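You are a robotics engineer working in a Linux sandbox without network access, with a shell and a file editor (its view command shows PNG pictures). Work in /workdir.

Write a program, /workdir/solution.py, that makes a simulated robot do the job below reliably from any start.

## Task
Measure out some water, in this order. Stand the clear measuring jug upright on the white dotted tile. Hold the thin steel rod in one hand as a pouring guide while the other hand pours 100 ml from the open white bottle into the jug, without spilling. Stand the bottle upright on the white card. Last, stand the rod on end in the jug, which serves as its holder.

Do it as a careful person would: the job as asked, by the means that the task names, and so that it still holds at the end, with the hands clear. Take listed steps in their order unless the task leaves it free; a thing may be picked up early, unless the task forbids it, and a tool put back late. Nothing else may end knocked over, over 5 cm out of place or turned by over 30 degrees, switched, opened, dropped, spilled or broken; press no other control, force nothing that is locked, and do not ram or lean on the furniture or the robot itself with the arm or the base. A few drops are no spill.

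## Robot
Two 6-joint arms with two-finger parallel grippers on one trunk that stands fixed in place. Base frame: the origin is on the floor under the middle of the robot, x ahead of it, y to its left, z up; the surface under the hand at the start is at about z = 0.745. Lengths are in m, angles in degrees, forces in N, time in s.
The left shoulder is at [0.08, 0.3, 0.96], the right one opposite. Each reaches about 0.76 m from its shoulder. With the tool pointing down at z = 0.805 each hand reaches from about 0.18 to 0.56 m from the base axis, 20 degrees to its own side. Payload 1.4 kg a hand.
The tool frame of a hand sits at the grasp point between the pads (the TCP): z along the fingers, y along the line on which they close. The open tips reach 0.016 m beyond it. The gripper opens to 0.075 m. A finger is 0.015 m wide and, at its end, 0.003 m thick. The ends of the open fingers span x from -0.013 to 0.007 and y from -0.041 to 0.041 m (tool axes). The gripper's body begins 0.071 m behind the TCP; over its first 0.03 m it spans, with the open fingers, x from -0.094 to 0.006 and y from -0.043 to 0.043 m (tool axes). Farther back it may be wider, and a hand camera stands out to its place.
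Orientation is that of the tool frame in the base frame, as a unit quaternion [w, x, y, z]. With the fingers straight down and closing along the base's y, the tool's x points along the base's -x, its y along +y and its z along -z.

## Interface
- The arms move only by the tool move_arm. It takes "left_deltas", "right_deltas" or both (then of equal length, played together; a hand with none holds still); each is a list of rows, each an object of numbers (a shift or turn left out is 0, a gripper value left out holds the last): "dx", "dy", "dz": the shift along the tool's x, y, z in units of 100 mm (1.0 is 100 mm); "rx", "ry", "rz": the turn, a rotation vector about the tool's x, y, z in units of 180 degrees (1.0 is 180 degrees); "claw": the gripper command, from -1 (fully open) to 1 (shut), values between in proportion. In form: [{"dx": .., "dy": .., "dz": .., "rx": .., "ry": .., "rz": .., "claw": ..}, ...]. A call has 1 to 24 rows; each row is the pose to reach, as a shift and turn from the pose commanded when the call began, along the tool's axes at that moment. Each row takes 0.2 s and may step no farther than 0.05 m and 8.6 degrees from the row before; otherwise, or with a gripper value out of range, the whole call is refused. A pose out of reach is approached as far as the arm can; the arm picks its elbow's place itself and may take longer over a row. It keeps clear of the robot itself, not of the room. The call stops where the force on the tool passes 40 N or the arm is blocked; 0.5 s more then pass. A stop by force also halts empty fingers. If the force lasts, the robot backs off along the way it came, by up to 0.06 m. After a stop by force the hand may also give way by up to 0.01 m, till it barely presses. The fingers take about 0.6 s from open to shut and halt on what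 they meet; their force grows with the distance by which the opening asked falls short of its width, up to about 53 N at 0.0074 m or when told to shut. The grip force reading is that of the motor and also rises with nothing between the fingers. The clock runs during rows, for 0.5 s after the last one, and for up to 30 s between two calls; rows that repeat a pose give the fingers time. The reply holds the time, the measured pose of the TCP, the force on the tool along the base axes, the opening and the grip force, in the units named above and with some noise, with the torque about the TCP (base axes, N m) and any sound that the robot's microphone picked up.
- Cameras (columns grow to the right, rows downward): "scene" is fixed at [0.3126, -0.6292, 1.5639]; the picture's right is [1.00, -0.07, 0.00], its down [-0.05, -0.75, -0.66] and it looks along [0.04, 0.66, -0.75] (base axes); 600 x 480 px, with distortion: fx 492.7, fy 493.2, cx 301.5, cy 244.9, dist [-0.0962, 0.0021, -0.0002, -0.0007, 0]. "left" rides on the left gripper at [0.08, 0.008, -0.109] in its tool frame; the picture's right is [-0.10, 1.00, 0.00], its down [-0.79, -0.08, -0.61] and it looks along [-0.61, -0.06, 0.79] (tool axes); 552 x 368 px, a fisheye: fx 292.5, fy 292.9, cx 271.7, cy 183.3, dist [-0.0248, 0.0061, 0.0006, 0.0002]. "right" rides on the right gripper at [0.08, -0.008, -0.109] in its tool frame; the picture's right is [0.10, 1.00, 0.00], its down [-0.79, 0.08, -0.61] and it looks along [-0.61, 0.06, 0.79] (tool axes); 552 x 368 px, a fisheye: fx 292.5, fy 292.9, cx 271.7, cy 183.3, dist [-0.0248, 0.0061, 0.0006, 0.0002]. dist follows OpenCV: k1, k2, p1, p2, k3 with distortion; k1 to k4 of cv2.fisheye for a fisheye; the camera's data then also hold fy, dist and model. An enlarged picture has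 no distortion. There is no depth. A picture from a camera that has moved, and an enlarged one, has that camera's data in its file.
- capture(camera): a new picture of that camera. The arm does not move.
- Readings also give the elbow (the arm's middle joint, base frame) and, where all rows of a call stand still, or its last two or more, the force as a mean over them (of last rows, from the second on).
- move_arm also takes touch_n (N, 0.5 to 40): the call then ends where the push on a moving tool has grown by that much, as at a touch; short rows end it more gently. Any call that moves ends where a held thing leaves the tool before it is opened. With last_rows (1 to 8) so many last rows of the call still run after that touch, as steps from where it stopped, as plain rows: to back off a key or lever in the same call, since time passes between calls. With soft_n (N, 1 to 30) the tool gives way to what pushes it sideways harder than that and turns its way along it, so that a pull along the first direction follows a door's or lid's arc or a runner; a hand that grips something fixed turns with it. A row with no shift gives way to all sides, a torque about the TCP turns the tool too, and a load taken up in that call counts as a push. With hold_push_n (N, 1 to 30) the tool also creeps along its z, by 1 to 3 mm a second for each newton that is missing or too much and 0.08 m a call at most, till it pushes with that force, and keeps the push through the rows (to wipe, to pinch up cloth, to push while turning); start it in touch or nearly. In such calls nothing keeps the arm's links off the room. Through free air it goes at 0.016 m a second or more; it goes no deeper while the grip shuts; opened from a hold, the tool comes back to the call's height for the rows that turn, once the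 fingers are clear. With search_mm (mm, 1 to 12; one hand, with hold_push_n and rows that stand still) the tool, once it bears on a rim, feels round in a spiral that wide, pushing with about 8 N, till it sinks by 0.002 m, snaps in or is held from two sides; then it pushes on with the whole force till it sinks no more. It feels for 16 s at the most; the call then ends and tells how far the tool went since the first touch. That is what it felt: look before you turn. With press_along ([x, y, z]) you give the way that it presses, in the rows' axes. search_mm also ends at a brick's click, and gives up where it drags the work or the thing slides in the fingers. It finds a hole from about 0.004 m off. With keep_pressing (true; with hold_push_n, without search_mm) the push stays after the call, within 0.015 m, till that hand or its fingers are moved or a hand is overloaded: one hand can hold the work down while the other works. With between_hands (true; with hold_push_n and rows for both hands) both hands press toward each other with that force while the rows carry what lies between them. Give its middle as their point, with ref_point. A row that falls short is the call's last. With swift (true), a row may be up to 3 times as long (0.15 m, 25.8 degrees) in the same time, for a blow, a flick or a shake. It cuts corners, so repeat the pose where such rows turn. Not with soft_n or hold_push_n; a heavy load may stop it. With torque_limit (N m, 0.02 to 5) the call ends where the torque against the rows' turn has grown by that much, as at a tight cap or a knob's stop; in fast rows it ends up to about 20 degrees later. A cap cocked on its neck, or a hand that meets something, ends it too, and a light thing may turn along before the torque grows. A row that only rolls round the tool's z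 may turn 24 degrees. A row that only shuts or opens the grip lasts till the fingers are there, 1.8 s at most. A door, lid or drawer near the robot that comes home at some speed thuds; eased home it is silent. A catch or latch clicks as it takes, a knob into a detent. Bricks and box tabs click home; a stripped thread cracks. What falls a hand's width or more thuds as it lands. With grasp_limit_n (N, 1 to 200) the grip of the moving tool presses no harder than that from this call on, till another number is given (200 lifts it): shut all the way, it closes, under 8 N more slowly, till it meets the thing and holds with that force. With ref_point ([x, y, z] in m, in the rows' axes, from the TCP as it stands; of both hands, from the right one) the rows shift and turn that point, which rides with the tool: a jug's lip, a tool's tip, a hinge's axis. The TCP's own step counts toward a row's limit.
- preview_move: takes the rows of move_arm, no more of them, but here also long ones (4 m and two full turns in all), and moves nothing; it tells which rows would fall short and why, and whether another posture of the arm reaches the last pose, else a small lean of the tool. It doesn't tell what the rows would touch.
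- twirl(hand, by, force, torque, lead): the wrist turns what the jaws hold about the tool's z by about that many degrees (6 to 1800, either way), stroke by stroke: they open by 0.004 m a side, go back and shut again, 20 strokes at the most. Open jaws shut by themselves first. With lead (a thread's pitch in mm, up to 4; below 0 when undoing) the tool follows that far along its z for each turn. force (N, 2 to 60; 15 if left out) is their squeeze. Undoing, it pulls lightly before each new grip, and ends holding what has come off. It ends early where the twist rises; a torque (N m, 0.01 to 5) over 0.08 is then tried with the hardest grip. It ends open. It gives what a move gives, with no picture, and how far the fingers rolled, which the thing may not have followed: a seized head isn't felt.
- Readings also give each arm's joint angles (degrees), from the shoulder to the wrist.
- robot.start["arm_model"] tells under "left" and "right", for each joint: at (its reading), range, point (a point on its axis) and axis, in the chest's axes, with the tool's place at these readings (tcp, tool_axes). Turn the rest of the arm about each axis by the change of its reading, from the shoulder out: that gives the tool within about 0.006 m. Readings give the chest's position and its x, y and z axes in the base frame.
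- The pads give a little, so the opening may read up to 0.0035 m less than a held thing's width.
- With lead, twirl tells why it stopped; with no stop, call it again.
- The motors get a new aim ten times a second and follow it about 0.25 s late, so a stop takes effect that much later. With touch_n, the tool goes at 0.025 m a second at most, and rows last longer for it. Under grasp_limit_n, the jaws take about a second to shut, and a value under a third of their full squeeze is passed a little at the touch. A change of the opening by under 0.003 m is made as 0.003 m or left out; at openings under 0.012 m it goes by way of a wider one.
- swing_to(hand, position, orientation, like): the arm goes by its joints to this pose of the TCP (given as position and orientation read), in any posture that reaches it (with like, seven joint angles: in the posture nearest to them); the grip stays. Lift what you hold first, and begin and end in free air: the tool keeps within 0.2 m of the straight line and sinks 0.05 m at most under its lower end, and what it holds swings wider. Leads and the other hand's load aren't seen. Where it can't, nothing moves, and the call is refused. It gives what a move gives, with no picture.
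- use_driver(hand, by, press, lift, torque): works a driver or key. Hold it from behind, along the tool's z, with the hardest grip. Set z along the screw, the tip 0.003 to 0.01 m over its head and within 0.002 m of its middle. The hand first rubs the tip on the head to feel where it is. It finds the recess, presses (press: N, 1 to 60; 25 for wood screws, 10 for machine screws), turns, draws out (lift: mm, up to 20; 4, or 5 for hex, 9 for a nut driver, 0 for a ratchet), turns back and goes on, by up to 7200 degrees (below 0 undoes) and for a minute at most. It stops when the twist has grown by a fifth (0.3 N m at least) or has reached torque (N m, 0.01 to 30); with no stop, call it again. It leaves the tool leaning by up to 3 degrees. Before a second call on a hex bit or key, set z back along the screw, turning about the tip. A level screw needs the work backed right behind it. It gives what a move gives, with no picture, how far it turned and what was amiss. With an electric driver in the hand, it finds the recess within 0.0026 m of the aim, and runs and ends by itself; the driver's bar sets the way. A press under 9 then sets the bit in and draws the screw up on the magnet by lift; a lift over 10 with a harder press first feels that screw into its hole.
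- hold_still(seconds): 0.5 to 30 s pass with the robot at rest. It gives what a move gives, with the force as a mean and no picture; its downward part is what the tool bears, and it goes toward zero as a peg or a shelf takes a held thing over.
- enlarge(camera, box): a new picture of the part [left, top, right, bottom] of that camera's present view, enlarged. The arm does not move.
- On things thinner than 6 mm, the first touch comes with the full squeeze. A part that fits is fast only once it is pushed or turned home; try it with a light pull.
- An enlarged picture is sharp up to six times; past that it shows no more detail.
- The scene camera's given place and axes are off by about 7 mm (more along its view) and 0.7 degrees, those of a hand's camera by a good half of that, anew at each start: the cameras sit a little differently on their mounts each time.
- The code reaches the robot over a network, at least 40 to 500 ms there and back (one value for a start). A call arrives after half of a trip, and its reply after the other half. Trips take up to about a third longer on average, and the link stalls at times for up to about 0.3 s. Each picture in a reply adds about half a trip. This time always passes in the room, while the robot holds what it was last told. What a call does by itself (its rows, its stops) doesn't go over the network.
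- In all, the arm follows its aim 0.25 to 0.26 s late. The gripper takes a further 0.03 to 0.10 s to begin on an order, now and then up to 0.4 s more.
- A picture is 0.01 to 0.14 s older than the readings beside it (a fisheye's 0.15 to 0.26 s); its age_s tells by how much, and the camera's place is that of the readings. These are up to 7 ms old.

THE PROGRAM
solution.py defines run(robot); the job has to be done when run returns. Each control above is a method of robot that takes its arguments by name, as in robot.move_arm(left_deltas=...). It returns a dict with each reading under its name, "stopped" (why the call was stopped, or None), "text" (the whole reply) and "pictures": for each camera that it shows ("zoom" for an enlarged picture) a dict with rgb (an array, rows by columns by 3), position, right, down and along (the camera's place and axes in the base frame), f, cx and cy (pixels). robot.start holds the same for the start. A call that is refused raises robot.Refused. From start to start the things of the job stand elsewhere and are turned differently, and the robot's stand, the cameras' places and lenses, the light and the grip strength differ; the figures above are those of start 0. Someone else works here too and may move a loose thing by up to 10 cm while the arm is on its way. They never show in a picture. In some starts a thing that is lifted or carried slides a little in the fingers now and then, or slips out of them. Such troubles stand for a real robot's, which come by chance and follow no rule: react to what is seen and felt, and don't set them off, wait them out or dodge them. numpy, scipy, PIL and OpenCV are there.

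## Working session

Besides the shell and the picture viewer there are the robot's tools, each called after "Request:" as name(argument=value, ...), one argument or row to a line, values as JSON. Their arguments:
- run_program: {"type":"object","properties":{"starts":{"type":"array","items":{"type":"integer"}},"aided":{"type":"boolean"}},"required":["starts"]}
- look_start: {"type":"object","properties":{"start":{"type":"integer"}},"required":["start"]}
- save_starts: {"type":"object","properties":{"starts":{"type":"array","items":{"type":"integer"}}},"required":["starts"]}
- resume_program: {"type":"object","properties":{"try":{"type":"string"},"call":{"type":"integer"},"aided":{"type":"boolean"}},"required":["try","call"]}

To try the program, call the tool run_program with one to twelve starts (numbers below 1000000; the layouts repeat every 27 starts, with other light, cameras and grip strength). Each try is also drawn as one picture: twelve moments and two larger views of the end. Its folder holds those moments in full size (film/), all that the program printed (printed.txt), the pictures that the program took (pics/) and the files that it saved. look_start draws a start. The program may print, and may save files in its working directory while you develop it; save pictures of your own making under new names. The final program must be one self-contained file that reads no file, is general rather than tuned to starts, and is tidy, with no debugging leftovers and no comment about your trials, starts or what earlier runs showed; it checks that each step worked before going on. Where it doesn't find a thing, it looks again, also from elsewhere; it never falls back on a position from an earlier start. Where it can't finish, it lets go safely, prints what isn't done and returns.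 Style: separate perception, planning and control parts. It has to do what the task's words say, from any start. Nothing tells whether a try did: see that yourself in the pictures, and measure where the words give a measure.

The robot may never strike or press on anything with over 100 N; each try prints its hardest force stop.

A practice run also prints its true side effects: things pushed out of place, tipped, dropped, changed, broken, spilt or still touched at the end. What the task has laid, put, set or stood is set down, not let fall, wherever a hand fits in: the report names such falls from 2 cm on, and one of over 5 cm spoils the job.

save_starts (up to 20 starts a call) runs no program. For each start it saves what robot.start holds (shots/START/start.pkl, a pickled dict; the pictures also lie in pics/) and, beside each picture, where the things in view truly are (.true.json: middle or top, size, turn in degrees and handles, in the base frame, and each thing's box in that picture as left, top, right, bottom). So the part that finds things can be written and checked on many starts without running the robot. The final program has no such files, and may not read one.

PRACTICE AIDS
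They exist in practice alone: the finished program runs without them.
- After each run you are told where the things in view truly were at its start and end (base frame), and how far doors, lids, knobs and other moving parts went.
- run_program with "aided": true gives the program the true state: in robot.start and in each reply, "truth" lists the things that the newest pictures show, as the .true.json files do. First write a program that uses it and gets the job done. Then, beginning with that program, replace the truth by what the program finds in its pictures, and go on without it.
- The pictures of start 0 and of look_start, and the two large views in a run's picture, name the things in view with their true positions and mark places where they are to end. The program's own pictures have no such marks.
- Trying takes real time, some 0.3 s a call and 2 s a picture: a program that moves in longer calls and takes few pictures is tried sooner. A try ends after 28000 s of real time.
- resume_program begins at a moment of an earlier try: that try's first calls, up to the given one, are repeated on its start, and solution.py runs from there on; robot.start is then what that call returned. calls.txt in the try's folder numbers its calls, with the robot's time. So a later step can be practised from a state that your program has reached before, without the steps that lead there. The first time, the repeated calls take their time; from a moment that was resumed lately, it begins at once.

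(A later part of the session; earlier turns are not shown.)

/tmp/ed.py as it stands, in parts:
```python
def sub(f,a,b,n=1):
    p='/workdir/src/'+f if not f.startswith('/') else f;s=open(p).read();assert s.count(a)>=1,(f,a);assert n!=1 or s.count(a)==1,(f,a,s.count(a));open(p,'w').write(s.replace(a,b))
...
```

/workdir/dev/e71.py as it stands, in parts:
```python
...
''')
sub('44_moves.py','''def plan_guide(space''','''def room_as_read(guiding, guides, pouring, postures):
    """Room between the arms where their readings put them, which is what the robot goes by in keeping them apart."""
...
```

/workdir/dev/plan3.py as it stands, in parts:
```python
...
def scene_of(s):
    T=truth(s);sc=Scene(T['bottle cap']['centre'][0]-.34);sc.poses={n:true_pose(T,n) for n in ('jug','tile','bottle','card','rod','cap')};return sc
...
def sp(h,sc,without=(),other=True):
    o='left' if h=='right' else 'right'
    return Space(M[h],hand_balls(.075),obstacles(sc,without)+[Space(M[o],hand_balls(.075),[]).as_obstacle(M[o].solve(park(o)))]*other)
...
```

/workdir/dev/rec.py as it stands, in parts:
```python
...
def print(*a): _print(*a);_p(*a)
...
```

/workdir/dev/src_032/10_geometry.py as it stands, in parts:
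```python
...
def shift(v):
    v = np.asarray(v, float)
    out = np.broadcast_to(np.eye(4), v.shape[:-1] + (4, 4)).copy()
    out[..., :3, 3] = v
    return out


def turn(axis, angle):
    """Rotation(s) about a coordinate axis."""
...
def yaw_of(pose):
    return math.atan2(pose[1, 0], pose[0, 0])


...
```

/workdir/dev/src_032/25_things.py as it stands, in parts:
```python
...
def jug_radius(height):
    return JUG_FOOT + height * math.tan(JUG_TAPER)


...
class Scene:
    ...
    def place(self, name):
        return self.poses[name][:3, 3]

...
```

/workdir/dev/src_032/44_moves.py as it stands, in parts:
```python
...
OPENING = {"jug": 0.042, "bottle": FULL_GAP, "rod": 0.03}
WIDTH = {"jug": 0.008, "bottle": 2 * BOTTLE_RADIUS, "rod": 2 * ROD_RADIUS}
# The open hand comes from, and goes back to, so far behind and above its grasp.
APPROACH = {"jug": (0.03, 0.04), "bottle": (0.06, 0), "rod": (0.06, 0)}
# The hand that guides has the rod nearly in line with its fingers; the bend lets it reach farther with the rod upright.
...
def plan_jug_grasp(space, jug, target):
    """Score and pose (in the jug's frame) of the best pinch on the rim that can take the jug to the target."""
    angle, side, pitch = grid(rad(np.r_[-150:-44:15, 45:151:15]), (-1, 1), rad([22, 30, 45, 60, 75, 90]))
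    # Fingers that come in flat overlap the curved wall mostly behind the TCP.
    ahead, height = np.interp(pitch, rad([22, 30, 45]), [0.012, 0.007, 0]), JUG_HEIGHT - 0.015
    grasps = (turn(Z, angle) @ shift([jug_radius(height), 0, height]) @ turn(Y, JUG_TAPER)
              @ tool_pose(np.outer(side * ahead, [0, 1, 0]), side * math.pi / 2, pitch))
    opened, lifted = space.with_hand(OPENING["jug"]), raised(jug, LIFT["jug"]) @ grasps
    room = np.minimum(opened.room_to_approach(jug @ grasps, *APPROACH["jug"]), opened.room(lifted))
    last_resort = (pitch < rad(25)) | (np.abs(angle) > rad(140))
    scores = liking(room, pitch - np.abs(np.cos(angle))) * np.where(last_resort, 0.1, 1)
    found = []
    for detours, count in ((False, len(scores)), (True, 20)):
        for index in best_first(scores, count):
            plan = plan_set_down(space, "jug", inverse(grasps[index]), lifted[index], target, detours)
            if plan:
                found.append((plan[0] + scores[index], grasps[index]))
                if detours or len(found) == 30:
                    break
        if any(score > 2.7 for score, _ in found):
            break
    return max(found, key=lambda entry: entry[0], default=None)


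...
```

Request:
resume_program(
  try="032_start224",
  call=126,
  aided=true,
)

```text
start 224: the program ran to its end; ended at 207 s after 2 calls; force stops 0; side effects: jug is still touched; picture: runs/035_start224/film.png
truly, at the start (base frame, m): measuring jug middle [0.68, 0.06, 0.817], turned 169.0 degrees; calibration tile middle [0.472, -0.094, 0.753], turned -154.0 degrees; extension bar middle [0.469, 0.243, 0.754], turned 145.0 degrees; water bottle middle [0.511, -0.276, 0.839], turned -1.0 degrees; index card middle [0.755, -0.203, 0.746], turned 10.0 degrees; bottle cap middle [0.73, 0.27, 0.753], turned 0.0 degrees
truly, at the end (base frame, m): measuring jug middle [0.457, -0.085, 0.866], turned 166.0 degrees; calibration tile middle [0.472, -0.094, 0.753], turned -154.0 degrees; extension bar middle [0.469, 0.243, 0.754], turned 145.0 degrees; water bottle middle [0.511, -0.276, 0.839], turned -1.0 degrees; index card middle [0.755, -0.203, 0.746], turned 10.0 degrees; bottle cap middle [0.73, 0.27, 0.753], turned 0.0 degrees
{'left_position': [0.4683, -0.0302, 0.9208], 'left_orientation': [0.5, -0.118, 0.855, 0.071], 'left_wrist_force': [0.7, -1.4, -3.1], 'left_wrist_torque': [0.05, -0.02, -0.07], 'left_finger_gap': 0.0083, 'left_grip_force': 53.0, 'left_elbow': [0.172, 0.1589, 1.1699]}
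scene {'name': 'measuring jug', 'centre': [0.457, -0.085, 0.866], 'size': [0.173, 0.12, 0.145], 'yaw': 166.0, 'tilt': 3, 'foot_top_z': [0.789, 0.943], 'handles': [[0.379, -0.066, 0.869]]}
```

```bash
cd /workdir; for d in runs/0{2[2-9],3[01]}_*; do [ -f $d/log.txt ] || continue; s=${d##*start}; echo "$(basename $d) L$((s%27)) $(grep -E 'grip (left|right) \(0,\)' $d/log.txt | head -1 | awk '{print $5,$7}') $(grep 'in hand jug' $d/log.txt | head -1 | cut -d' ' -f7- | cut -c1-140)"; done | sort -k2,2V | awk '{$1=$1};1'
```

```text
025_start108 L0 left 0.0077 0.31 change [0.1 0.8 1.5] [ 1.5 -0.2 -0.8] err [-1. -2. 1.] yaw 149/146 tilt 1.2/2
028_start162 L0 left 0.0077 0.27 change [-0.1 -6.9 1.6] [-2.4 -0.7 -1.8] err [-1. 0. 1.] yaw 138/138 tilt 1.3/1
029_start162 L0 left 0.008 0.36 change [ 2. -1.7 3.3] [-5.2 -2.1 -1.6] err [-1. 0. -2.] yaw 141/135 tilt 3.5/1
029_start189 L0 left 0.0082 0.32 change [ 0.6 2. -0.2] [ 4.1 -0.5 0.9] err [-0. -0. -0.] yaw 146/147 tilt 0.4/1
025_start109 L1 left 0.0084 0.33 change [-1. 5.2 0.8] [ 2.4 -0.5 1.2] err [1. 1. 0.] yaw 110/112 tilt 0.4/1
031_start217 L1 left 0.0088 0.34 change [-2.1 2.7 -1.4] [ 3. -0.3 0.9] err [-0. -1. 0.] yaw 110/111 tilt 1.1/2
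028_start164 L2 left 0.0082 0.33 change [-3.9 2.7 -0.8] [ 3.3 -1.2 1.2] err [1. 1. 1.] yaw 169/172 tilt 2.0/2
031_start218 L2 left 0.0078 0.27 change [-1.6 0.6 -2.5] [ 3.8 -0.4 0.9] err [ 1. -1. 0.] yaw -154/-155 tilt 1.4/2
025_start111 L3 left 0.008 0.29 change [-1.4 -4. 0.1] [-2.4 -0.8 -1.5] err [-1. 0. -0.] yaw 64/62 tilt 0.7/1
027_start138 L3 left 0.0081 0.30 change [-0.7 0.8 4.1] [-2.8 -2. 0.4] err [-1. 2. -1.] yaw 63/58 tilt 2.7/3
028_start165 L3 left 0.0083 0.40 change [ 1.3 -3.4 -1.7] [-3.7 0.4 -1.3] err [-2. 0. -0.] yaw 65/58 tilt 1.1/1
031_start219 L3 left 0.0082 0.41 change [-0.3 -1.4 -1.6] [-3.7 0.1 -0.4] err [-1. 0. 1.] yaw 64/60 tilt 1.5/1
025_start112 L4 left 0.0049 0.34 change [ 0.3 1.1 -0.4] [ 1.4 -0.5 1.2] err [-0. -1. -0.] yaw 149/146 tilt 1.0/1
031_start220 L4 left 0.0067 0.35 change [-0.6 -1.2 1. ] [ 1.6 -0.8 -0.2] err [-2. -3. -0.] yaw 149/143 tilt 1.2/2
026_start140 L5 right 0.0079 0.38 change [-1.4 -1.2 -1.6] [-3. -0.4 -0.7] err [ 1. -3. 0.] yaw 40/50 tilt 1.2/2
031_start221 L5 right 0.0073 0.30 change [-2.4 -1.5 6.3] [ 1.1 -2. 0.8] err [-1. -1. 1.] yaw 51/54 tilt 1.9/2
025_start114 L6 left 0.0084 0.27 change [-0.3 4.6 -4.6] [5.9 0.1 2.6] err [-1. 4. 0.] yaw 166/173 tilt 0.8/2
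028_start168 L6 left 0.008 0.31 change [-0. 5. -0.9] [ 3.7 -0.1 1.6] err [-1. 1. 0.] yaw 169/172 tilt 0.8/1
031_start222 L6 left 0.0078 0.29 change [-5. 2.4 29.7] [-6.5 -8.1 -4.4] err [-1. 2. -2.] yaw -179/180 tilt 7.7/8
027_start142 L7 left 0.0088 0.35 change [-1.4 6.6 5.1] [ 0.8 -1.7 1.2] err [ 1. 2. -1.] yaw 149/155 tilt 1.7/2
025_start116 L8 left 0.008 0.28 change [-2.3 2.9 1.1] [ 2.4 -1. 0.7] err [ 1. -1. 0.] yaw 162/164 tilt 1.8/1
028_start171 L9 right 0.0087 0.22 change [-5.4 1.3 -0.3] [ 1. -1.1 0.1] err [ 2. -3. 1.] yaw 172/171 tilt 1.0/1
027_start145 L10 left 0.0071 0.30 change [-2.7 4.1 0.9] [ 1. -0.5 0.4] err [-2. 0. 0.] yaw 7/3 tilt 0.6/0
025_start119 L11 left 0.0088 0.35 change [-1. 1.2 2.2] [ 2.8 -1.4 0.5] err [ 1. -2. -1.] yaw 162/162 tilt 2.2/2
027_start146 L11 left 0.0082 0.28 change [-2.3 4.3 3.8] [ 2.1 -1.8 0.7] err [ 2. -0. 0.] yaw 163/165 tilt 2.2/2
027_start147 L12 right 0.0084 0.26 change [ 0.4 0.3 -5.6] [2.1 1.8 0.2] err [ 2. -0. 2.] yaw 96/99 tilt 1.8/2
029_start201 L12 left 0.0078 0.35 change [ 0.3 -5.1 -0.3] [-1.2 0.3 -1.4] err [0. 1. 0.] yaw 92/95 tilt 1.4/1
028_start175 L13 left 0.0083 0.26 change [ 3.3 -3.8 0.4] [-1.4 -0.1 -1.8] err [-1. 2. -3.] yaw 100/96 tilt 1.1/1
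029_start202 L13 left 0.008 0.21 change [ 0.7 -4.6 -1.6] [ 1.4 1.8 -0.4] err [ 0. -1. 1.] yaw 97/99 tilt 1.8/2
027_start149 L14 left 0.0081 0.26 change [ 0.4 -2.3 -1.9] [-3.1 0.2 -0.9] err [-0. -0. -1.] yaw 101/99 tilt 1.5/2
029_start203 L14 left 0.0074 0.26 change [ 0.7 -0.7 -0. ] [-1.6 0.2 0.3] err [ 0. -1. -1.] yaw 98/98 tilt 1.1/1
025_start123 L15 left 0.0084 0.31 change [-2.5 2. -0.1] [ 2.2 -0.9 0.8] err [-1. -0. 1.] yaw 171/169 tilt 0.9/1
026_start123 L15 left 0.0076 0.31 change [-0.4 1.7 2. ] [ 0.5 -0.4 -0.4] err [ 0. -1. -0.] yaw 173/170 tilt 0.5/1
026_start150 L15 left 0.0076 0.33 change [-0.9 1.9 0.4] [ 1.5 -0.5 0.3] err [ 0. -1. 1.] yaw 171/170 tilt 1.3/1
029_start204 L15 left 0.0073 0.35 change [-3.5 2.5 1.3] [ 2.1 -1.7 1. ] err [1. 1. 1.] yaw 171/174 tilt 1.8/1
030_start204 L15 left 0.0078 0.37 change [-2.5 2.9 0.1] [ 2.2 -0.9 1. ] err [0. 0. 1.] yaw 171/170 tilt 1.4/1
026_start151 L16 right 0.007 0.29 change [-1.1 -4.2 2. ] [-1.3 -0.9 -0.8] err [-2. 0. 0.] yaw 9/5 tilt 1.0/1
029_start205 L16 left 0.005 0.35 change [-9. -2.6 3.9] [ 1.2 -3.9 -1.3] err [ 1. -1. 0.] yaw 8/5 tilt 4.7/5
028_start179 L17 left 0.0096 0.31 change [2.7 7.1 0.8] [ 4.1 -0.6 2.9] err [ 0. 3. -5.] yaw 153/156 tilt 0.9/1
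029_start206 L17 left 0.0086 0.34 change [-1.4 3.2 -2.5] [ 5.3 -0.6 1.9] err [ 0. 2. -0.] yaw 152/154 tilt 1.9/2
028_start180 L18 left 0.0083 0.24 change [-0.1 -1.4 4.1] [ 0.9 -0.3 1.4] err [ 3. 0. -4.] yaw -16/-12 tilt 0.4/1
030_start207 L18 left 0.0071 0.29 change [ 1.7 3. -4.1] [5.2 0.4 2.1] err [-1. 2. 1.] yaw 174/177 tilt 0.6/1
027_start154 L19 left 0.008 0.20 change [ 2. -6.9 -4.3] [ 1.6 3. -1.6] err [-2. -1. -2.] yaw 37/40 tilt 4.1/1
030_start208 L19 left 0.0084 0.27 change [-2.1 2.3 4.7] [ 0.3 -1.1 -1.1] err [ 0. -1. -1.] yaw -21/-20 tilt 1.2/1
030_start209 L20 left 0.0081 0.28 change [ 0.4 2. -1.4] [3.1 0.2 0.6] err [-2. 1. 0.] yaw 170/171 tilt 0.7/1
026_start156 L21 right 0.0106 0.28 change [-1.4 -3.6 -1.1] [-4.7 -1.7 -2.9] err [-2. 0. -3.] yaw -24/-22 tilt 2.4/2
030_start210 L21 left 0.0075 0.21 change [-0.1 -0.6 2.1] [-1. -0.5 0.6] err [-0. 1. -2.] yaw -37/-37 tilt 1.0/1
030_start211 L22 left 0.0078 0.34 change [-2.2 2.5 -0.9] [ 2.5 0.1 -0. ] err [-3. -0. 0.] yaw 5/6 tilt 1.4/1
025_start131 L23 left 0.0083 0.30 change [-3.4 2.7 3.4] [ 3. -2.7 1.4] err [-27. 13. -1.] yaw 170/-38 tilt 3.1/3
026_start131 L23 left 0.0086 0.27 change [-6.3 -2.6 6.2] [ 2.1 -4.2 -0.8] err [-1. -1. -1.] yaw 29/34 tilt 4.2/4
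030_start212 L23 left 0.0072 0.28 change [-2.6 -1. -0.2] [ 1.7 -0.6 -1.1] err [-1. -0. 1.] yaw 30/32 tilt 2.2/3
025_start132 L24 left 0.008 0.34 change [-1.6 5.2 0.8] [ 3.5 -1.1 1.8] err [-8. 8. 0.] yaw 63/20 tilt 1.7/2
026_start132 L24 left 0.008 0.32 change [-1.1 5.5 1.7] [ 0.7 -0.3 0.7] err [ 1. 2. -3.] yaw 6/8 tilt 0.7/1
030_start213 L24 left 0.0079 0.34 change [0.4 4.5 2.1] [ 1.8 -0.7 1. ] err [ 0. 1. -1.] yaw 20/18 tilt 0.5/1
025_start133 L25 left 0.0087 0.31 change [-4.3 1.1 -2.6] [ 3.2 -0.4 0.3] err [-1. 0. 1.] yaw 163/165 tilt 1.0/1
031_start214 L25 left 0.0092 0.32 change [-1.6 3.7 -1.1] [ 4.3 -1.1 2. ] err [-1. 1. 0.] yaw 145/148 tilt 1.4/1
026_start134 L26 left 0.0082 0.34 change [-0.5 5. -0.7] [2.6 0.2 1.1] err [-0. 1. 0.] yaw 170/171 tilt 0.6/1
027_start161 L26 left 0.0084 0.32 change [-0.1 3. -2.5] [3.7 0.3 1.1] err [-0. 1. 0.] yaw 169/173 tilt 1.4/2
031_start215 L26 left 0.0088 0.36 change [-2.1 3. -4. ] [4.9 0.1 1.5] err [-0. 1. 1.] yaw 168/173 tilt 1.4/2
```

```bash
cd /workdir/dev; cat plan4.py; cat lib.py | head -40; cat mkfaults.py
```

```text
from plan3 import *
def arm_ob(h,tool,gap,name=None,ih=None):
    s=Space(M[h],hand_balls(gap),[]);s=loaded(s,name,ih) if name else s
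    return s.as_obstacle(M[h].solve(tool))
def whole(sc):
    t=time.time();out=[]
    J={h:plan_jug_grasp(sp(h,sc,['jug']),sc['jug'],sc.place('tile')) for h in SIDES}
    if not any(J.values()): return ['JUG FAIL']
    h=max(J,key=lambda h:J[h][0]+.3*(h=='left') if J[h] else 0);g=J[h][1];Q=plan_set_down(sp(h,sc,['jug']),'jug',inverse(g),raised(sc["jug"],LIFT["jug"])@g,sc.place('tile'))
    if Q is None: return ['JUGWAY FAIL']
    sc.poses['jug']=Q[1]@inverse(g);out+=[h[0]]
    S=sp('left',sc,['rod']);R=plan_rod_raising(S,sc['rod'])
    if R is None:
        Q=plan_rod_shift(S,sc);out+=['shift', 'FAIL' if Q is None else f'{norm(difference(Q[0],Q[1])[1]):.2f}']
    del sc.poses['rod']
    S=sp('right',sc,['bottle']);Ts=bottle_grasps(S,sc['bottle'],sc.place('card'))
    if not Ts: return out+['GRASP FAIL']
    bp=sc.poses.pop('bottle');dots=apply(sc.dots(),TILE_DOTS);dots=dots[norm(dots-sc.place('jug'))<.04]
    best=None
    for k,T in enumerate(Ts):
        P=guided_pours(sp('left',sc,[],False),sp('right',sc,[],False),sc['jug'],inverse(T)@bp,ROD_IN_LINE,dots)
        if best is None or len(P)>len(best[1]): best=(T,P,k)
        if len(P)>=3: break
    T,P,k=best;out+=[f'grasp#{k} {np.degrees(math.asin(-T[2,2])):.0f} {"up" if T[2,0]>0 else "dn"} n{len(P)}']
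    if not P: return out+['POUR FAIL']
    pour,b2,G=P[0];e=(G@M['left'].mount)[:3,3]-sc.place('jug');inc=np.degrees(math.atan2(norm(e[:2]),e[2]));rod=G@ROD_IN_LINE;out+=[f'bearing {np.degrees(pour.bearing):.0f} slant {np.degrees(tilt_of(rod)):.0f} inc {inc:.0f} room {loaded(sp("left",sc,[],False),"rod",ROD_IN_LINE).room(G[None])[0]:.3f}']
    L=loaded(sp('left',sc,[],False),'rod',ROD_IN_LINE);out+=[f'entry {L.room(line(G,backed(G,ROD_ENTRY))).min():.3f}']
    S=loaded(sp('right',sc,[],False),'bottle',b2).with_obstacles(arm_ob('left',backed(G,ROD_ENTRY),.011,'rod',ROD_IN_LINE))
    up=pour.bottle(0.)@inverse(b2);w=S.level_way(raised(T,CARRY),up);out+=['way',len(w) if w else 'FAIL']
    Q=plan_set_down(S,'bottle',b2,up,sc.place('card'));out+=['card',f'{Q[0]:.1f} {len(Q[2])}' if Q else 'FAIL']
    sc.poses['bottle']=shift(sc.place('card'))
    Q=plan_rod_rest(sp('left',sc),sc['jug'],ROD_IN_LINE)
    if Q is None: out+=['rest FAIL']
    else:
        a,r=np.array(Q)@ROD_IN_LINE;top=apply(r,[0,0,.143]);out+=[f'rest lean {np.degrees(tilt_of(r)):.0f}/{np.degrees(tilt_of(a)):.0f} gap {JUG_RIM-ROD_RADIUS-norm((top-sc.place("jug"))[:2]):.3f}']
    return out+[f'{time.time()-t:.1f}s']
if __name__=='__main__':
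  for s in (map(int,sys.argv[1:]) if len(sys.argv)>1 else range(27)): print(s,*whole(scene_of(s)),flush=True)
import glob,pickle,sys,os
for _f in sorted(glob.glob('/workdir/src/[0-6]*.py')): exec(compile(open(_f).read(),_f,'exec'))
from common import tile as montage
np.set_printoptions(precision=4,suppress=True,linewidth=170)
def load(run,final=True):
    d=glob.glob(f'/workdir/runs/{run}*')[0] if not run.startswith('/') else run
    L=pickle.load(open(d+'/views.pkl','rb'));last={r['hand']:r['errors'] for r in L};out=[]
    for r in L:
        m=ArmModel(r['hand'],r['mount']);m.set_errors(last[r['hand']] if final else r['errors'])
        p=dict(r['picture']);p['rgb']=cv2.imdecode(p['png'],1);v=View(p,m,r['gap']);v.tag=r['tag'];v.truth=r['truth'];v.call=r['call'];v.index=len(out);out.append(v)
    return out
def bgr(v,mask=False):
    im=v.rgb[:,:,::-1].copy()
    if mask:
        cv2.drawContours(im,cv2.findContours(v.free,1,1)[0],-1,(255,0,255),1)
    cv2.putText(im,str(v.index),(4,14),0,.5,(0,255,255));return im
def dots(im,v,pts,col=(0,0,255),s=1):
    for u in v.project(np.reshape(pts,(-1,3))):
        if np.isfinite(u).all() and np.abs(u).max()<5000: cv2.circle(im,tuple(((u+.5)*s*16-8).astype(int)),8,col,-1,cv2.LINE_AA,4)
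    return im

def true_pose(T,name):
    n=dict(jug='measuring jug',tile='calibration tile',bottle='water bottle',card='index card',rod='extension bar',cap='bottle cap')[name];t=T[n]
    z=dict(tile=TILE_TOP,card=CARD_TOP,rod=BENCH+.008,cap=BENCH).get(name,t['foot_top_z'][0])
    P=shift([*t['centre'][:2],z])@turn(Z,rad(t['yaw']))
    return P@shift([-.0143,0,0]) if name=='jug' else P
def loadcal(run):
    """views recalibrated with the present code, gauge shifted onto the truth"""
    d=glob.glob(f'/workdir/runs/{run}*')[0] if not run.startswith('/') else run
    V=load(d,False);M={}
    for v in V: v.model=M.setdefault(v.model.name,v.model)
    T={}
    for v in V[::-1]: T.update(v.truth or {})
    f=d+'/recal.pkl'
    if not os.path.exists(f):
        for m in M.values(): m.set_errors(np.zeros(18))
        S=[];c=true_pose(T,'tile')[:3,3]
        for v in V:
            if v.tag=='cal' and v.fisheye is None:
                v.locate();P=find_dots(v,c)
import sys;sys.path.insert(0,'/workdir/dev')
from common import truth
def mk(table):
    L=[(truth(s%27)['calibration tile']['centre'][:2],f) for s,f in table.items()]
    open('/workdir/exp/faults_now.py','w').write(open('/workdir/exp/faults.py').read().replace('FAULTS_HERE',repr(L)))
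```

```bash
cd /workdir/dev; export OMP_NUM_THREADS=1 OPENBLAS_NUM_THREADS=1; cat plan3.py | head -30; cat > q80.py <<'E'
from plan3 import *
for s in (map(int,sys.argv[1:]) if len(sys.argv)>1 else range(27)):
    sc=scene_of(s);t=time.time()
    J={h:plan_jug_grasp(sp(h,sc,['jug']),sc['jug'],sc.place('tile')) for h in SIDES}
    o=[]
    for h in SIDES:
        if J[h]:
            g=J[h][1];o.append(f"{h} {J[h][0]+.3*(h=='left'):.2f} pitch {np.degrees(math.asin(-g[2,2])):.0f} ang {np.degrees(math.atan2(g[1,3],g[0,3])):.0f} depth {1e3*(JUG_HEIGHT-g[2,3]):.0f} {'up' if g[2,0]>0 else 'dn'}")
    print(s,sc.place('jug')[:2].round(2),f"yaw {np.degrees(yaw_of(sc['jug'])):.0f}",' | '.join(o),f'{time.time()-t:.1f}s',flush=True)
E
python q80.py
```

```text
from lib import *
from common import truth
import time
def scene_of(s):
    T=truth(s);sc=Scene(T['bottle cap']['centre'][0]-.34);sc.poses={n:true_pose(T,n) for n in ('jug','tile','bottle','card','rod','cap')};return sc
_v=load('007')
M={h:[x.model for x in _v if x.model.name==h][0] for h in SIDES}
for m in M.values(): m.set_errors(np.zeros(18))
def park(h): return tool_pose([.27,.33*SIDES[h],1.0],-rad(20)*SIDES[h],rad(78))
def sp(h,sc,without=(),other=True):
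    o='left' if h=='right' else 'right'
    return Space(M[h],hand_balls(.075),obstacles(sc,without)+[Space(M[o],hand_balls(.075),[]).as_obstacle(M[o].solve(park(o)))]*other)
if __name__=='__main__':
  for s in range(27):
    sc=scene_of(s);t=time.time()
    J={h:plan_jug_grasp(sp(h,sc,['jug']),sc['jug'],sc.place('tile')) for h in SIDES};out=[f"{h[0]}{J[h][0] if J[h] else 0:.1f}" for h in SIDES]
    h=max(J,key=lambda h:J[h][0] if J[h] else 0);g=J[h][1];_,tool,way=plan_set_down(sp(h,sc,['jug']),'jug',inverse(g),raised(sc['jug'],CARRY)@g,sc.place('tile'))
    sc.poses['jug']=tool@inverse(g);out+=[f"yaw{np.degrees(yaw_of(sc['jug'])):4.0f} n{len(way)} {time.time()-t:.1f}s"];t=time.time()
    S=sp('left',sc,['rod']);R=plan_rod_raising(S,sc['rod'])
    if R is None:
        Q=plan_rod_shift(S,sc);out+=['shift',None if Q is None else f"{norm(difference(Q[0],Q[1])[1]):.2f} {np.degrees(norm(difference(Q[0],Q[1])[0])):.0f}"]
    out+=[f'{time.time()-t:.1f}s'];t=time.time()
    del sc.poses['rod']
    b=inverse(tool_pose([0,0,.08],0,rad(25)));S=sp('right',sc,['bottle'],False);P=pours(S,sc['jug'],b);out+=[len(P),f'{time.time()-t:.1f}s'];t=time.time()
    rod=shift([0,0,PAD_DEPTH+ROD_PINCH])@turn(Y,math.pi);dots=apply(sc['tile']@shift(-TILE_MIDDLE),TILE_DOTS);dots=dots[norm(dots-sc.place('jug'))<.04]
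    F=[]
    for score,pour,bh in P[::2]:
        G=plan_guide(sp('left',sc,['bottle'],False),loaded(S,'bottle',bh),pour,bh,rod,dots)
        if G: F.append((score+G[0],score,pour,G))
    if F:
0 [ 0.58 -0.06] yaw -155 left 3.90 pitch 30 ang -97 depth 15 dn | right 3.05 pitch 30 ang -127 depth 15 dn 0.5s
1 [0.59 0.13] yaw 175 left 3.95 pitch 30 ang -52 depth 15 dn | right 3.34 pitch 30 ang -52 depth 15 dn 0.3s
2 [0.7  0.14] yaw -102 left 3.34 pitch 30 ang -127 depth 15 dn 0.1s
3 [0.47 0.03] yaw 127 left 3.83 pitch 30 ang 112 depth 15 dn | right 3.57 pitch 30 ang 112 depth 15 dn 0.4s
4 [ 0.48 -0.05] yaw -108 left 4.15 pitch 30 ang -142 depth 15 dn | right 3.86 pitch 45 ang 90 depth 15 dn 0.6s
5 [0.57 0.06] yaw 9 left 3.50 pitch 30 ang 113 depth 15 dn | right 3.52 pitch 30 ang -113 depth 15 dn 0.3s
6 [0.56 0.15] yaw -111 left 4.23 pitch 30 ang -112 depth 15 dn | right 3.88 pitch 30 ang -127 depth 15 dn 0.3s
7 [0.6  0.06] yaw 154 left 3.55 pitch 30 ang 52 depth 15 dn | right 3.39 pitch 30 ang 97 depth 15 dn 0.2s
8 [0.69 0.06] yaw 169 left 3.56 pitch 30 ang -67 depth 15 dn | right 2.18 pitch 22 ang 117 depth 15 dn 0.1s
9 [ 0.65 -0.08] yaw -78 left 3.24 pitch 30 ang -83 depth 15 dn | right 3.87 pitch 30 ang -112 depth 15 dn 0.2s
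10 [0.63 0.19] yaw 10 left 3.74 pitch 30 ang 113 depth 15 dn 0.2s
11 [0.68 0.2 ] yaw -177 left 3.86 pitch 30 ang -52 depth 15 dn 0.2s
12 [0.56 0.06] yaw 95 left 3.19 pitch 30 ang 112 depth 15 dn | right 3.26 pitch 30 ang 68 depth 15 dn 0.4s
13 [0.46 0.14] yaw 95 left 4.40 pitch 30 ang 97 depth 15 dn | right 4.05 pitch 45 ang 45 depth 15 dn 0.4s
14 [0.55 0.03] yaw 96 left 3.49 pitch 30 ang 97 depth 15 dn | right 3.37 pitch 30 ang 142 depth 15 dn 0.3s
15 [0.5  0.13] yaw -108 left 4.19 pitch 30 ang -127 depth 15 dn | right 3.01 pitch 30 ang -142 depth 15 dn 0.3s
16 [ 0.47 -0.08] yaw 0 left 4.00 pitch 30 ang 98 depth 15 dn | right 4.13 pitch 86 ang -120 depth 15 dn 0.5s
17 [0.64 0.  ] yaw 166 left 3.87 pitch 30 ang -52 depth 15 dn | right 3.62 pitch 30 ang 82 depth 15 dn 0.2s
18 [0.64 0.12] yaw -83 left 3.12 pitch 30 ang -68 depth 15 dn | right 1.97 pitch 22 ang -132 depth 15 dn 1.4s
19 [0.57 0.15] yaw 47 left 3.77 pitch 30 ang 83 depth 15 dn | right 2.70 pitch 30 ang -128 depth 15 dn 0.4s
20 [0.53 0.22] yaw -119 left 3.82 pitch 30 ang -112 depth 15 dn | right 1.97 pitch 22 ang -72 depth 15 dn 0.2s
21 [0.6 0.1] yaw -48 left 3.48 pitch 30 ang -113 depth 15 dn | right 3.34 pitch 30 ang -53 depth 15 dn 0.3s
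22 [ 0.55 -0.01] yaw -2 left 4.12 pitch 30 ang 113 depth 15 dn | right 3.93 pitch 30 ang -113 depth 15 dn 0.4s
23 [0.56 0.14] yaw 56 left 3.88 pitch 30 ang 68 depth 15 dn | right 3.24 pitch 30 ang 113 depth 15 dn 0.3s
24 [0.58 0.09] yaw 24 left 4.35 pitch 30 ang 98 depth 15 dn | right 4.02 pitch 30 ang -128 depth 15 dn 0.4s
25 [0.52 0.11] yaw -132 left 3.90 pitch 30 ang -112 depth 15 dn | right 2.33 pitch 30 ang 52 depth 15 dn 0.5s
26 [0.63 0.08] yaw -175 left 3.89 pitch 30 ang -67 depth 15 dn | right 3.20 pitch 30 ang 82 depth 15 dn 0.3s
```

```bash
cd /workdir; cp dev/final_v1.py solution.py; cat exp/faults.py; cat src/10_geometry.py; cat dev/ed.py; grep -n "ground(\|landing(" src/*.py; grep -h "grip .* (0,)" runs/0[23]*/log.txt | awk '{print $7}' | sort -n | uniq -c | head -20
```

```text
# ---- dev: fault injection (aided practice only), chosen by the layout's tile position
import json as _json
_F={'plan':[],'armed':None}
_FAULTS=FAULTS_HERE
_send=Arm.send
def _fsend(self,commands,gap=None,**o):
    a=_F['armed']
    if a and a[2]=='flow':
        if self.held=='bottle' and gap is None and _REC['job'].missing<a[1]:
            _F['armed']=None;_send(self,commands);self.link.wait(1.5);_p('INJECT',a);why='right hand out of reach (injected)'
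            for n in self.link.on_stop: n(why)
            raise Trouble(why)
    elif a and gap is None and self.held==a[0]:
        a[1]-=1
        if a[1]<0:
            _F['armed']=None;_send(self,commands[:max(1,len(commands)//2)])
            if a[2]=='slip':
                g=self.gap;_send(self,np.array([self.command]*3),min(FULL_GAP,g+.016));self.link.wait(.5)
                why=f'stopped (injected, {self.name} hand): the held thing left the tool'
            else: why=f'{self.name} hand out of reach (injected)'
            _p('INJECT',a)
            for n in self.link.on_stop: n(why)
            raise Trouble(why)
    _send(self,commands,gap,**o)
Arm.send=_fsend
def _arm_at(owner,n):
    f=getattr(owner,n)
    def g(*a,**k):
        if _F['plan'] and _F['plan'][0][0]==n and not _F['armed']: _F['armed']=list(_F['plan'].pop(0)[1:])
        return f(*a,**k)
    g.__name__=n;setattr(owner,n,g)
for _n in ('stand_jug','take_rod','take_bottle','line_up','dose','stand_bottle','stand_rod'): _arm_at(Job,_n)
_jinit=Job.__init__
def _finit(self,robot):
    c=[t['centre'] for t in robot.start['truth'] if t['name']=='calibration tile'][0]
    _F['plan']=[list(x) for x in min(_FAULTS,key=lambda e:norm(np.subtract(e[0],c[:2])))[1]];print('faults',_F['plan']);_jinit(self,robot)
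Job.__init__=_finit
# ======================================================================================
# Geometry
# ======================================================================================

UP = np.array([0.0, 0.0, 1.0])
X, Y, Z = 0, 1, 2


def norm(v):
    return np.linalg.norm(v, axis=-1)


def unit(v):
    v = np.asarray(v, float)
    return v / np.maximum(norm(v), 1e-12)[..., None]


def wrap(angle):
    return (angle + math.pi) % (2 * math.pi) - math.pi


def heading(angle):
    """Level unit vector(s) at this angle from the x axis."""
    return np.stack([np.cos(angle), np.sin(angle), np.zeros_like(angle, float)], -1)


def shift(v):
    v = np.asarray(v, float)
    out = np.broadcast_to(np.eye(4), v.shape[:-1] + (4, 4)).copy()
    out[..., :3, 3] = v
    return out


def turn(axis, angle):
    """Rotation(s) about a coordinate axis."""
    out = np.broadcast_to(np.eye(4), np.shape(angle) + (4, 4)).copy()
    j, k = (axis + 1) % 3, (axis + 2) % 3
    out[..., j, j] = out[..., k, k] = np.cos(angle)
    out[..., k, j] = np.sin(angle)
    out[..., j, k] = -np.sin(angle)
    return out


def twist(rotation_vector, translation=(0.0, 0.0, 0.0)):
    out = shift(translation)
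    out[..., :3, :3] = Rotation.from_rotvec(np.array(rotation_vector, float)).as_matrix()
    return out


def rotation_vector(pose):
    return Rotation.from_matrix(pose[..., :3, :3]).as_rotvec()


def yaw_of(pose):
    return math.atan2(pose[1, 0], pose[0, 0])


def tilt_of(pose):
    """Angle of the pose's z axis from the vertical."""
    return np.arccos(np.clip(pose[..., 2, 2], -1, 1))


def raised(pose, height):
    return shift(height * UP) @ pose


def backed(pose, distance, height=0.0):
    return raised(pose @ shift(-distance * UP), height)


def inverse(pose):
    return np.linalg.inv(pose)


def apply(pose, points):
    return np.asarray(points, float) @ pose[:3, :3].T + pose[:3, 3]


def difference(a, b):
    """Turn and shift that take pose b to pose a, along the base axes."""
    return rotation_vector(a @ inverse(b)), a[..., :3, 3] - b[..., :3, 3]


def blend(a, b, share):
    (spin, way), share = difference(b, a), np.asarray(share)[..., None]
    out = twist(spin * share, 0 * way * share) @ a
    out[..., :3, 3] = a[..., :3, 3] + way * share
    return out


def line(a, b, step=0.01, swing=rad(3)):
    """Poses along the straight way from a to b, without a itself."""
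    spin, way = difference(b, a)
    count = max(1, math.ceil(max(norm(way) / step, norm(spin) / swing)))
    return blend(a, b, np.arange(1, count + 1) / count)


def polyline(poses, step=0.01, swing=rad(3)):
    return np.concatenate([line(a, b, step, swing) for a, b in zip(poses, poses[1:])])


def grid(*axes):
    """All combinations of the given values, one flat array for each axis."""
    return [a.ravel() for a in np.meshgrid(*axes, indexing="ij")]


def ring(centre, radius, count=24):
    return np.asarray(centre, float) + radius * heading(np.arange(count) * 2 * math.pi / count)


def sheet(pose, reach, step):
    """Square array of points in the xy plane of this pose."""
    ticks = np.arange(-round(reach / step), round(reach / step) + 1) * step
    x, y = np.meshgrid(ticks, ticks)
    return apply(pose, np.stack([x, y, 0 * x], -1))


def sub(f,a,b,n=1):
    p='/workdir/src/'+f if not f.startswith('/') else f;s=open(p).read();assert s.count(a)>=1,(f,a);assert n!=1 or s.count(a)==1,(f,a,s.count(a));open(p,'w').write(s.replace(a,b))
def between(f,a,b,new):
    p='/workdir/src/'+f if not f.startswith('/') else f;s=open(p).read();i=s.index(a);j=s.index(b,i);open(p,'w').write(s[:i]+new+s[j:])
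src/25_things.py:83:    def ground(self, points):
src/25_things.py:88:    def landing(self, name, pose):
src/25_things.py:92:        return shift(self.ground(pose[:3, 3])) @ turn(Z, yaw_of(pose))
src/36_finding.py:131:    places, scores = scene.ground(area.points), np.zeros(clear.shape)
src/38_water.py:96:    places = scene.ground(places[scene.on_bench(places)])
src/54_cell.py:324:                self.let_go(arm, self.scene.landing(arm.held, arm.pose @ arm.in_hand))
      2 0.0
      1 0.0035
      1 0.0036
      1 0.0038
      1 0.0041
      2 0.0042
      3 0.0043
      5 0.0044
      1 0.0045
      5 0.0046
      2 0.0047
      1 0.0049
      1 0.005
      2 0.0052
      2 0.0053
      2 0.0054
      3 0.0055
      1 0.0056
      1 0.0057
      1 0.0058
```

```bash
cd /workdir/dev; export OMP_NUM_THREADS=1 OPENBLAS_NUM_THREADS=1; cat > e90.py <<'E'
from ed import *
sub('44_moves.py','''rad([22, 30, 45, 60, 75, 90]))
    # Fingers that come in flat overlap the curved wall mostly behind the TCP.
    ahead, height = np.interp(pitch, rad([22, 30, 45]), [0.012, 0.007, 0]), JUG_HEIGHT - 0.015
    grasps = (turn(Z, angle) @ shift([jug_radius(height), 0, height]) @ turn(Y, JUG_TAPER)
''','''rad([22, 30, 37, 45, 60, 75, 90]))
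    # The fingers go as deep as the hand's body allows. If they come in flat, they overlap the wall behind the TCP.
    depth = np.interp(pitch, rad([22, 37]), [0.015, 0.028])
    ahead = np.interp(pitch, rad([22, 37, 60]), [0.012, 0.01, 0])
    grasps = (turn(Z, angle) @ shift([JUG_RIM, 0, JUG_HEIGHT]) @ turn(Y, JUG_TAPER) @ shift(np.outer(-depth, UP))
''')
sub('44_moves.py','"jug": (0.03, 0.04)','"jug": (0.03, 0.045)')
sub('44_moves.py','WIDTH = {"jug": 0.008, "bottle": 2 * BOTTLE_RADIUS, "rod": 2 * ROD_RADIUS}\n','''WIDTH = {"jug": 0.01, "bottle": 2 * BOTTLE_RADIUS, "rod": 2 * ROD_RADIUS}
LEAST_WIDTH = {"jug": 0.001, "bottle": 0.063, "rod": 0.006}  # a pinch on the jug's curved wall narrows as it slides
''')
E
python e90.py; python q80.py
```

```text
0 [ 0.58 -0.06] yaw -155 left 3.95 pitch 30 ang -101 depth 22 dn | right 3.20 pitch 30 ang -131 depth 22 dn 0.8s
1 [0.59 0.13] yaw 175 left 3.99 pitch 30 ang -56 depth 22 dn | right 3.31 pitch 30 ang -56 depth 22 dn 0.5s
2 [0.7  0.14] yaw -102 left 3.48 pitch 30 ang -146 depth 22 dn 0.1s
3 [0.47 0.03] yaw 127 left 3.85 pitch 30 ang 131 depth 22 dn | right 3.57 pitch 30 ang 116 depth 22 dn 0.7s
4 [ 0.48 -0.05] yaw -108 left 4.17 pitch 37 ang -145 depth 28 dn | right 3.86 pitch 45 ang 96 depth 28 dn 0.8s
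5 [0.57 0.06] yaw 9 left 3.56 pitch 30 ang -79 depth 22 dn | right 3.58 pitch 30 ang -109 depth 22 dn 0.4s
6 [0.56 0.15] yaw -111 left 4.24 pitch 37 ang -115 depth 28 dn | right 3.88 pitch 30 ang -131 depth 22 dn 0.5s
7 [0.6  0.06] yaw 154 left 3.65 pitch 30 ang 56 depth 22 dn | right 3.38 pitch 30 ang 101 depth 22 dn 0.3s
8 [0.69 0.06] yaw 169 left 3.58 pitch 30 ang -71 depth 22 dn | right 2.18 pitch 22 ang 117 depth 15 dn 0.2s
9 [ 0.65 -0.08] yaw -78 left 2.36 pitch 22 ang -78 depth 15 dn | right 3.87 pitch 30 ang -116 depth 22 dn 0.3s
10 [0.63 0.19] yaw 10 left 3.80 pitch 30 ang 109 depth 22 dn 0.3s
11 [0.68 0.2 ] yaw -177 left 3.93 pitch 30 ang -56 depth 22 dn 0.2s
12 [0.56 0.06] yaw 95 left 3.66 pitch 30 ang 116 depth 22 dn | right 3.33 pitch 30 ang 64 depth 22 dn 0.3s
13 [0.46 0.14] yaw 95 left 4.40 pitch 30 ang 101 depth 22 dn | right 4.06 pitch 37 ang 50 depth 28 dn 0.7s
14 [0.55 0.03] yaw 96 left 3.57 pitch 30 ang 101 depth 22 dn | right 3.52 pitch 30 ang 146 depth 22 dn 0.5s
15 [0.5  0.13] yaw -108 left 4.19 pitch 30 ang -131 depth 22 dn | right 3.01 pitch 30 ang -86 depth 22 dn 0.4s
16 [ 0.47 -0.08] yaw 0 left 4.00 pitch 30 ang 94 depth 22 dn | right 4.13 pitch 86 ang -120 depth 28 dn 0.7s
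17 [0.64 0.  ] yaw 166 left 3.89 pitch 30 ang -56 depth 22 dn | right 3.68 pitch 30 ang 86 depth 22 dn 0.3s
18 [0.64 0.12] yaw -83 left 3.57 pitch 30 ang -64 depth 22 dn | right 1.95 pitch 22 ang -132 depth 15 dn 0.2s
19 [0.57 0.15] yaw 47 left 3.82 pitch 30 ang 79 depth 22 dn | right 3.17 pitch 30 ang -124 depth 22 dn 0.4s
20 [0.53 0.22] yaw -119 left 3.88 pitch 30 ang -116 depth 22 dn | right 2.80 pitch 30 ang 56 depth 22 dn 0.3s
21 [0.6 0.1] yaw -48 left 3.67 pitch 30 ang -109 depth 22 dn | right 3.34 pitch 30 ang -49 depth 22 dn 0.3s
22 [ 0.55 -0.01] yaw -2 left 4.17 pitch 30 ang 109 depth 22 dn | right 4.00 pitch 30 ang -34 depth 22 dn 0.6s
23 [0.56 0.14] yaw 56 left 3.90 pitch 30 ang 64 depth 22 dn | right 3.31 pitch 30 ang 109 depth 22 dn 0.4s
24 [0.58 0.09] yaw 24 left 4.37 pitch 30 ang 94 depth 22 dn | right 3.98 pitch 30 ang -124 depth 22 dn 0.5s
25 [0.52 0.11] yaw -132 left 3.96 pitch 30 ang -116 depth 22 dn | right 2.92 pitch 30 ang -71 depth 22 dn 0.3s
26 [0.63 0.08] yaw -175 left 3.95 pitch 30 ang -71 depth 22 dn | right 3.26 pitch 30 ang 86 depth 22 dn 0.3s
```

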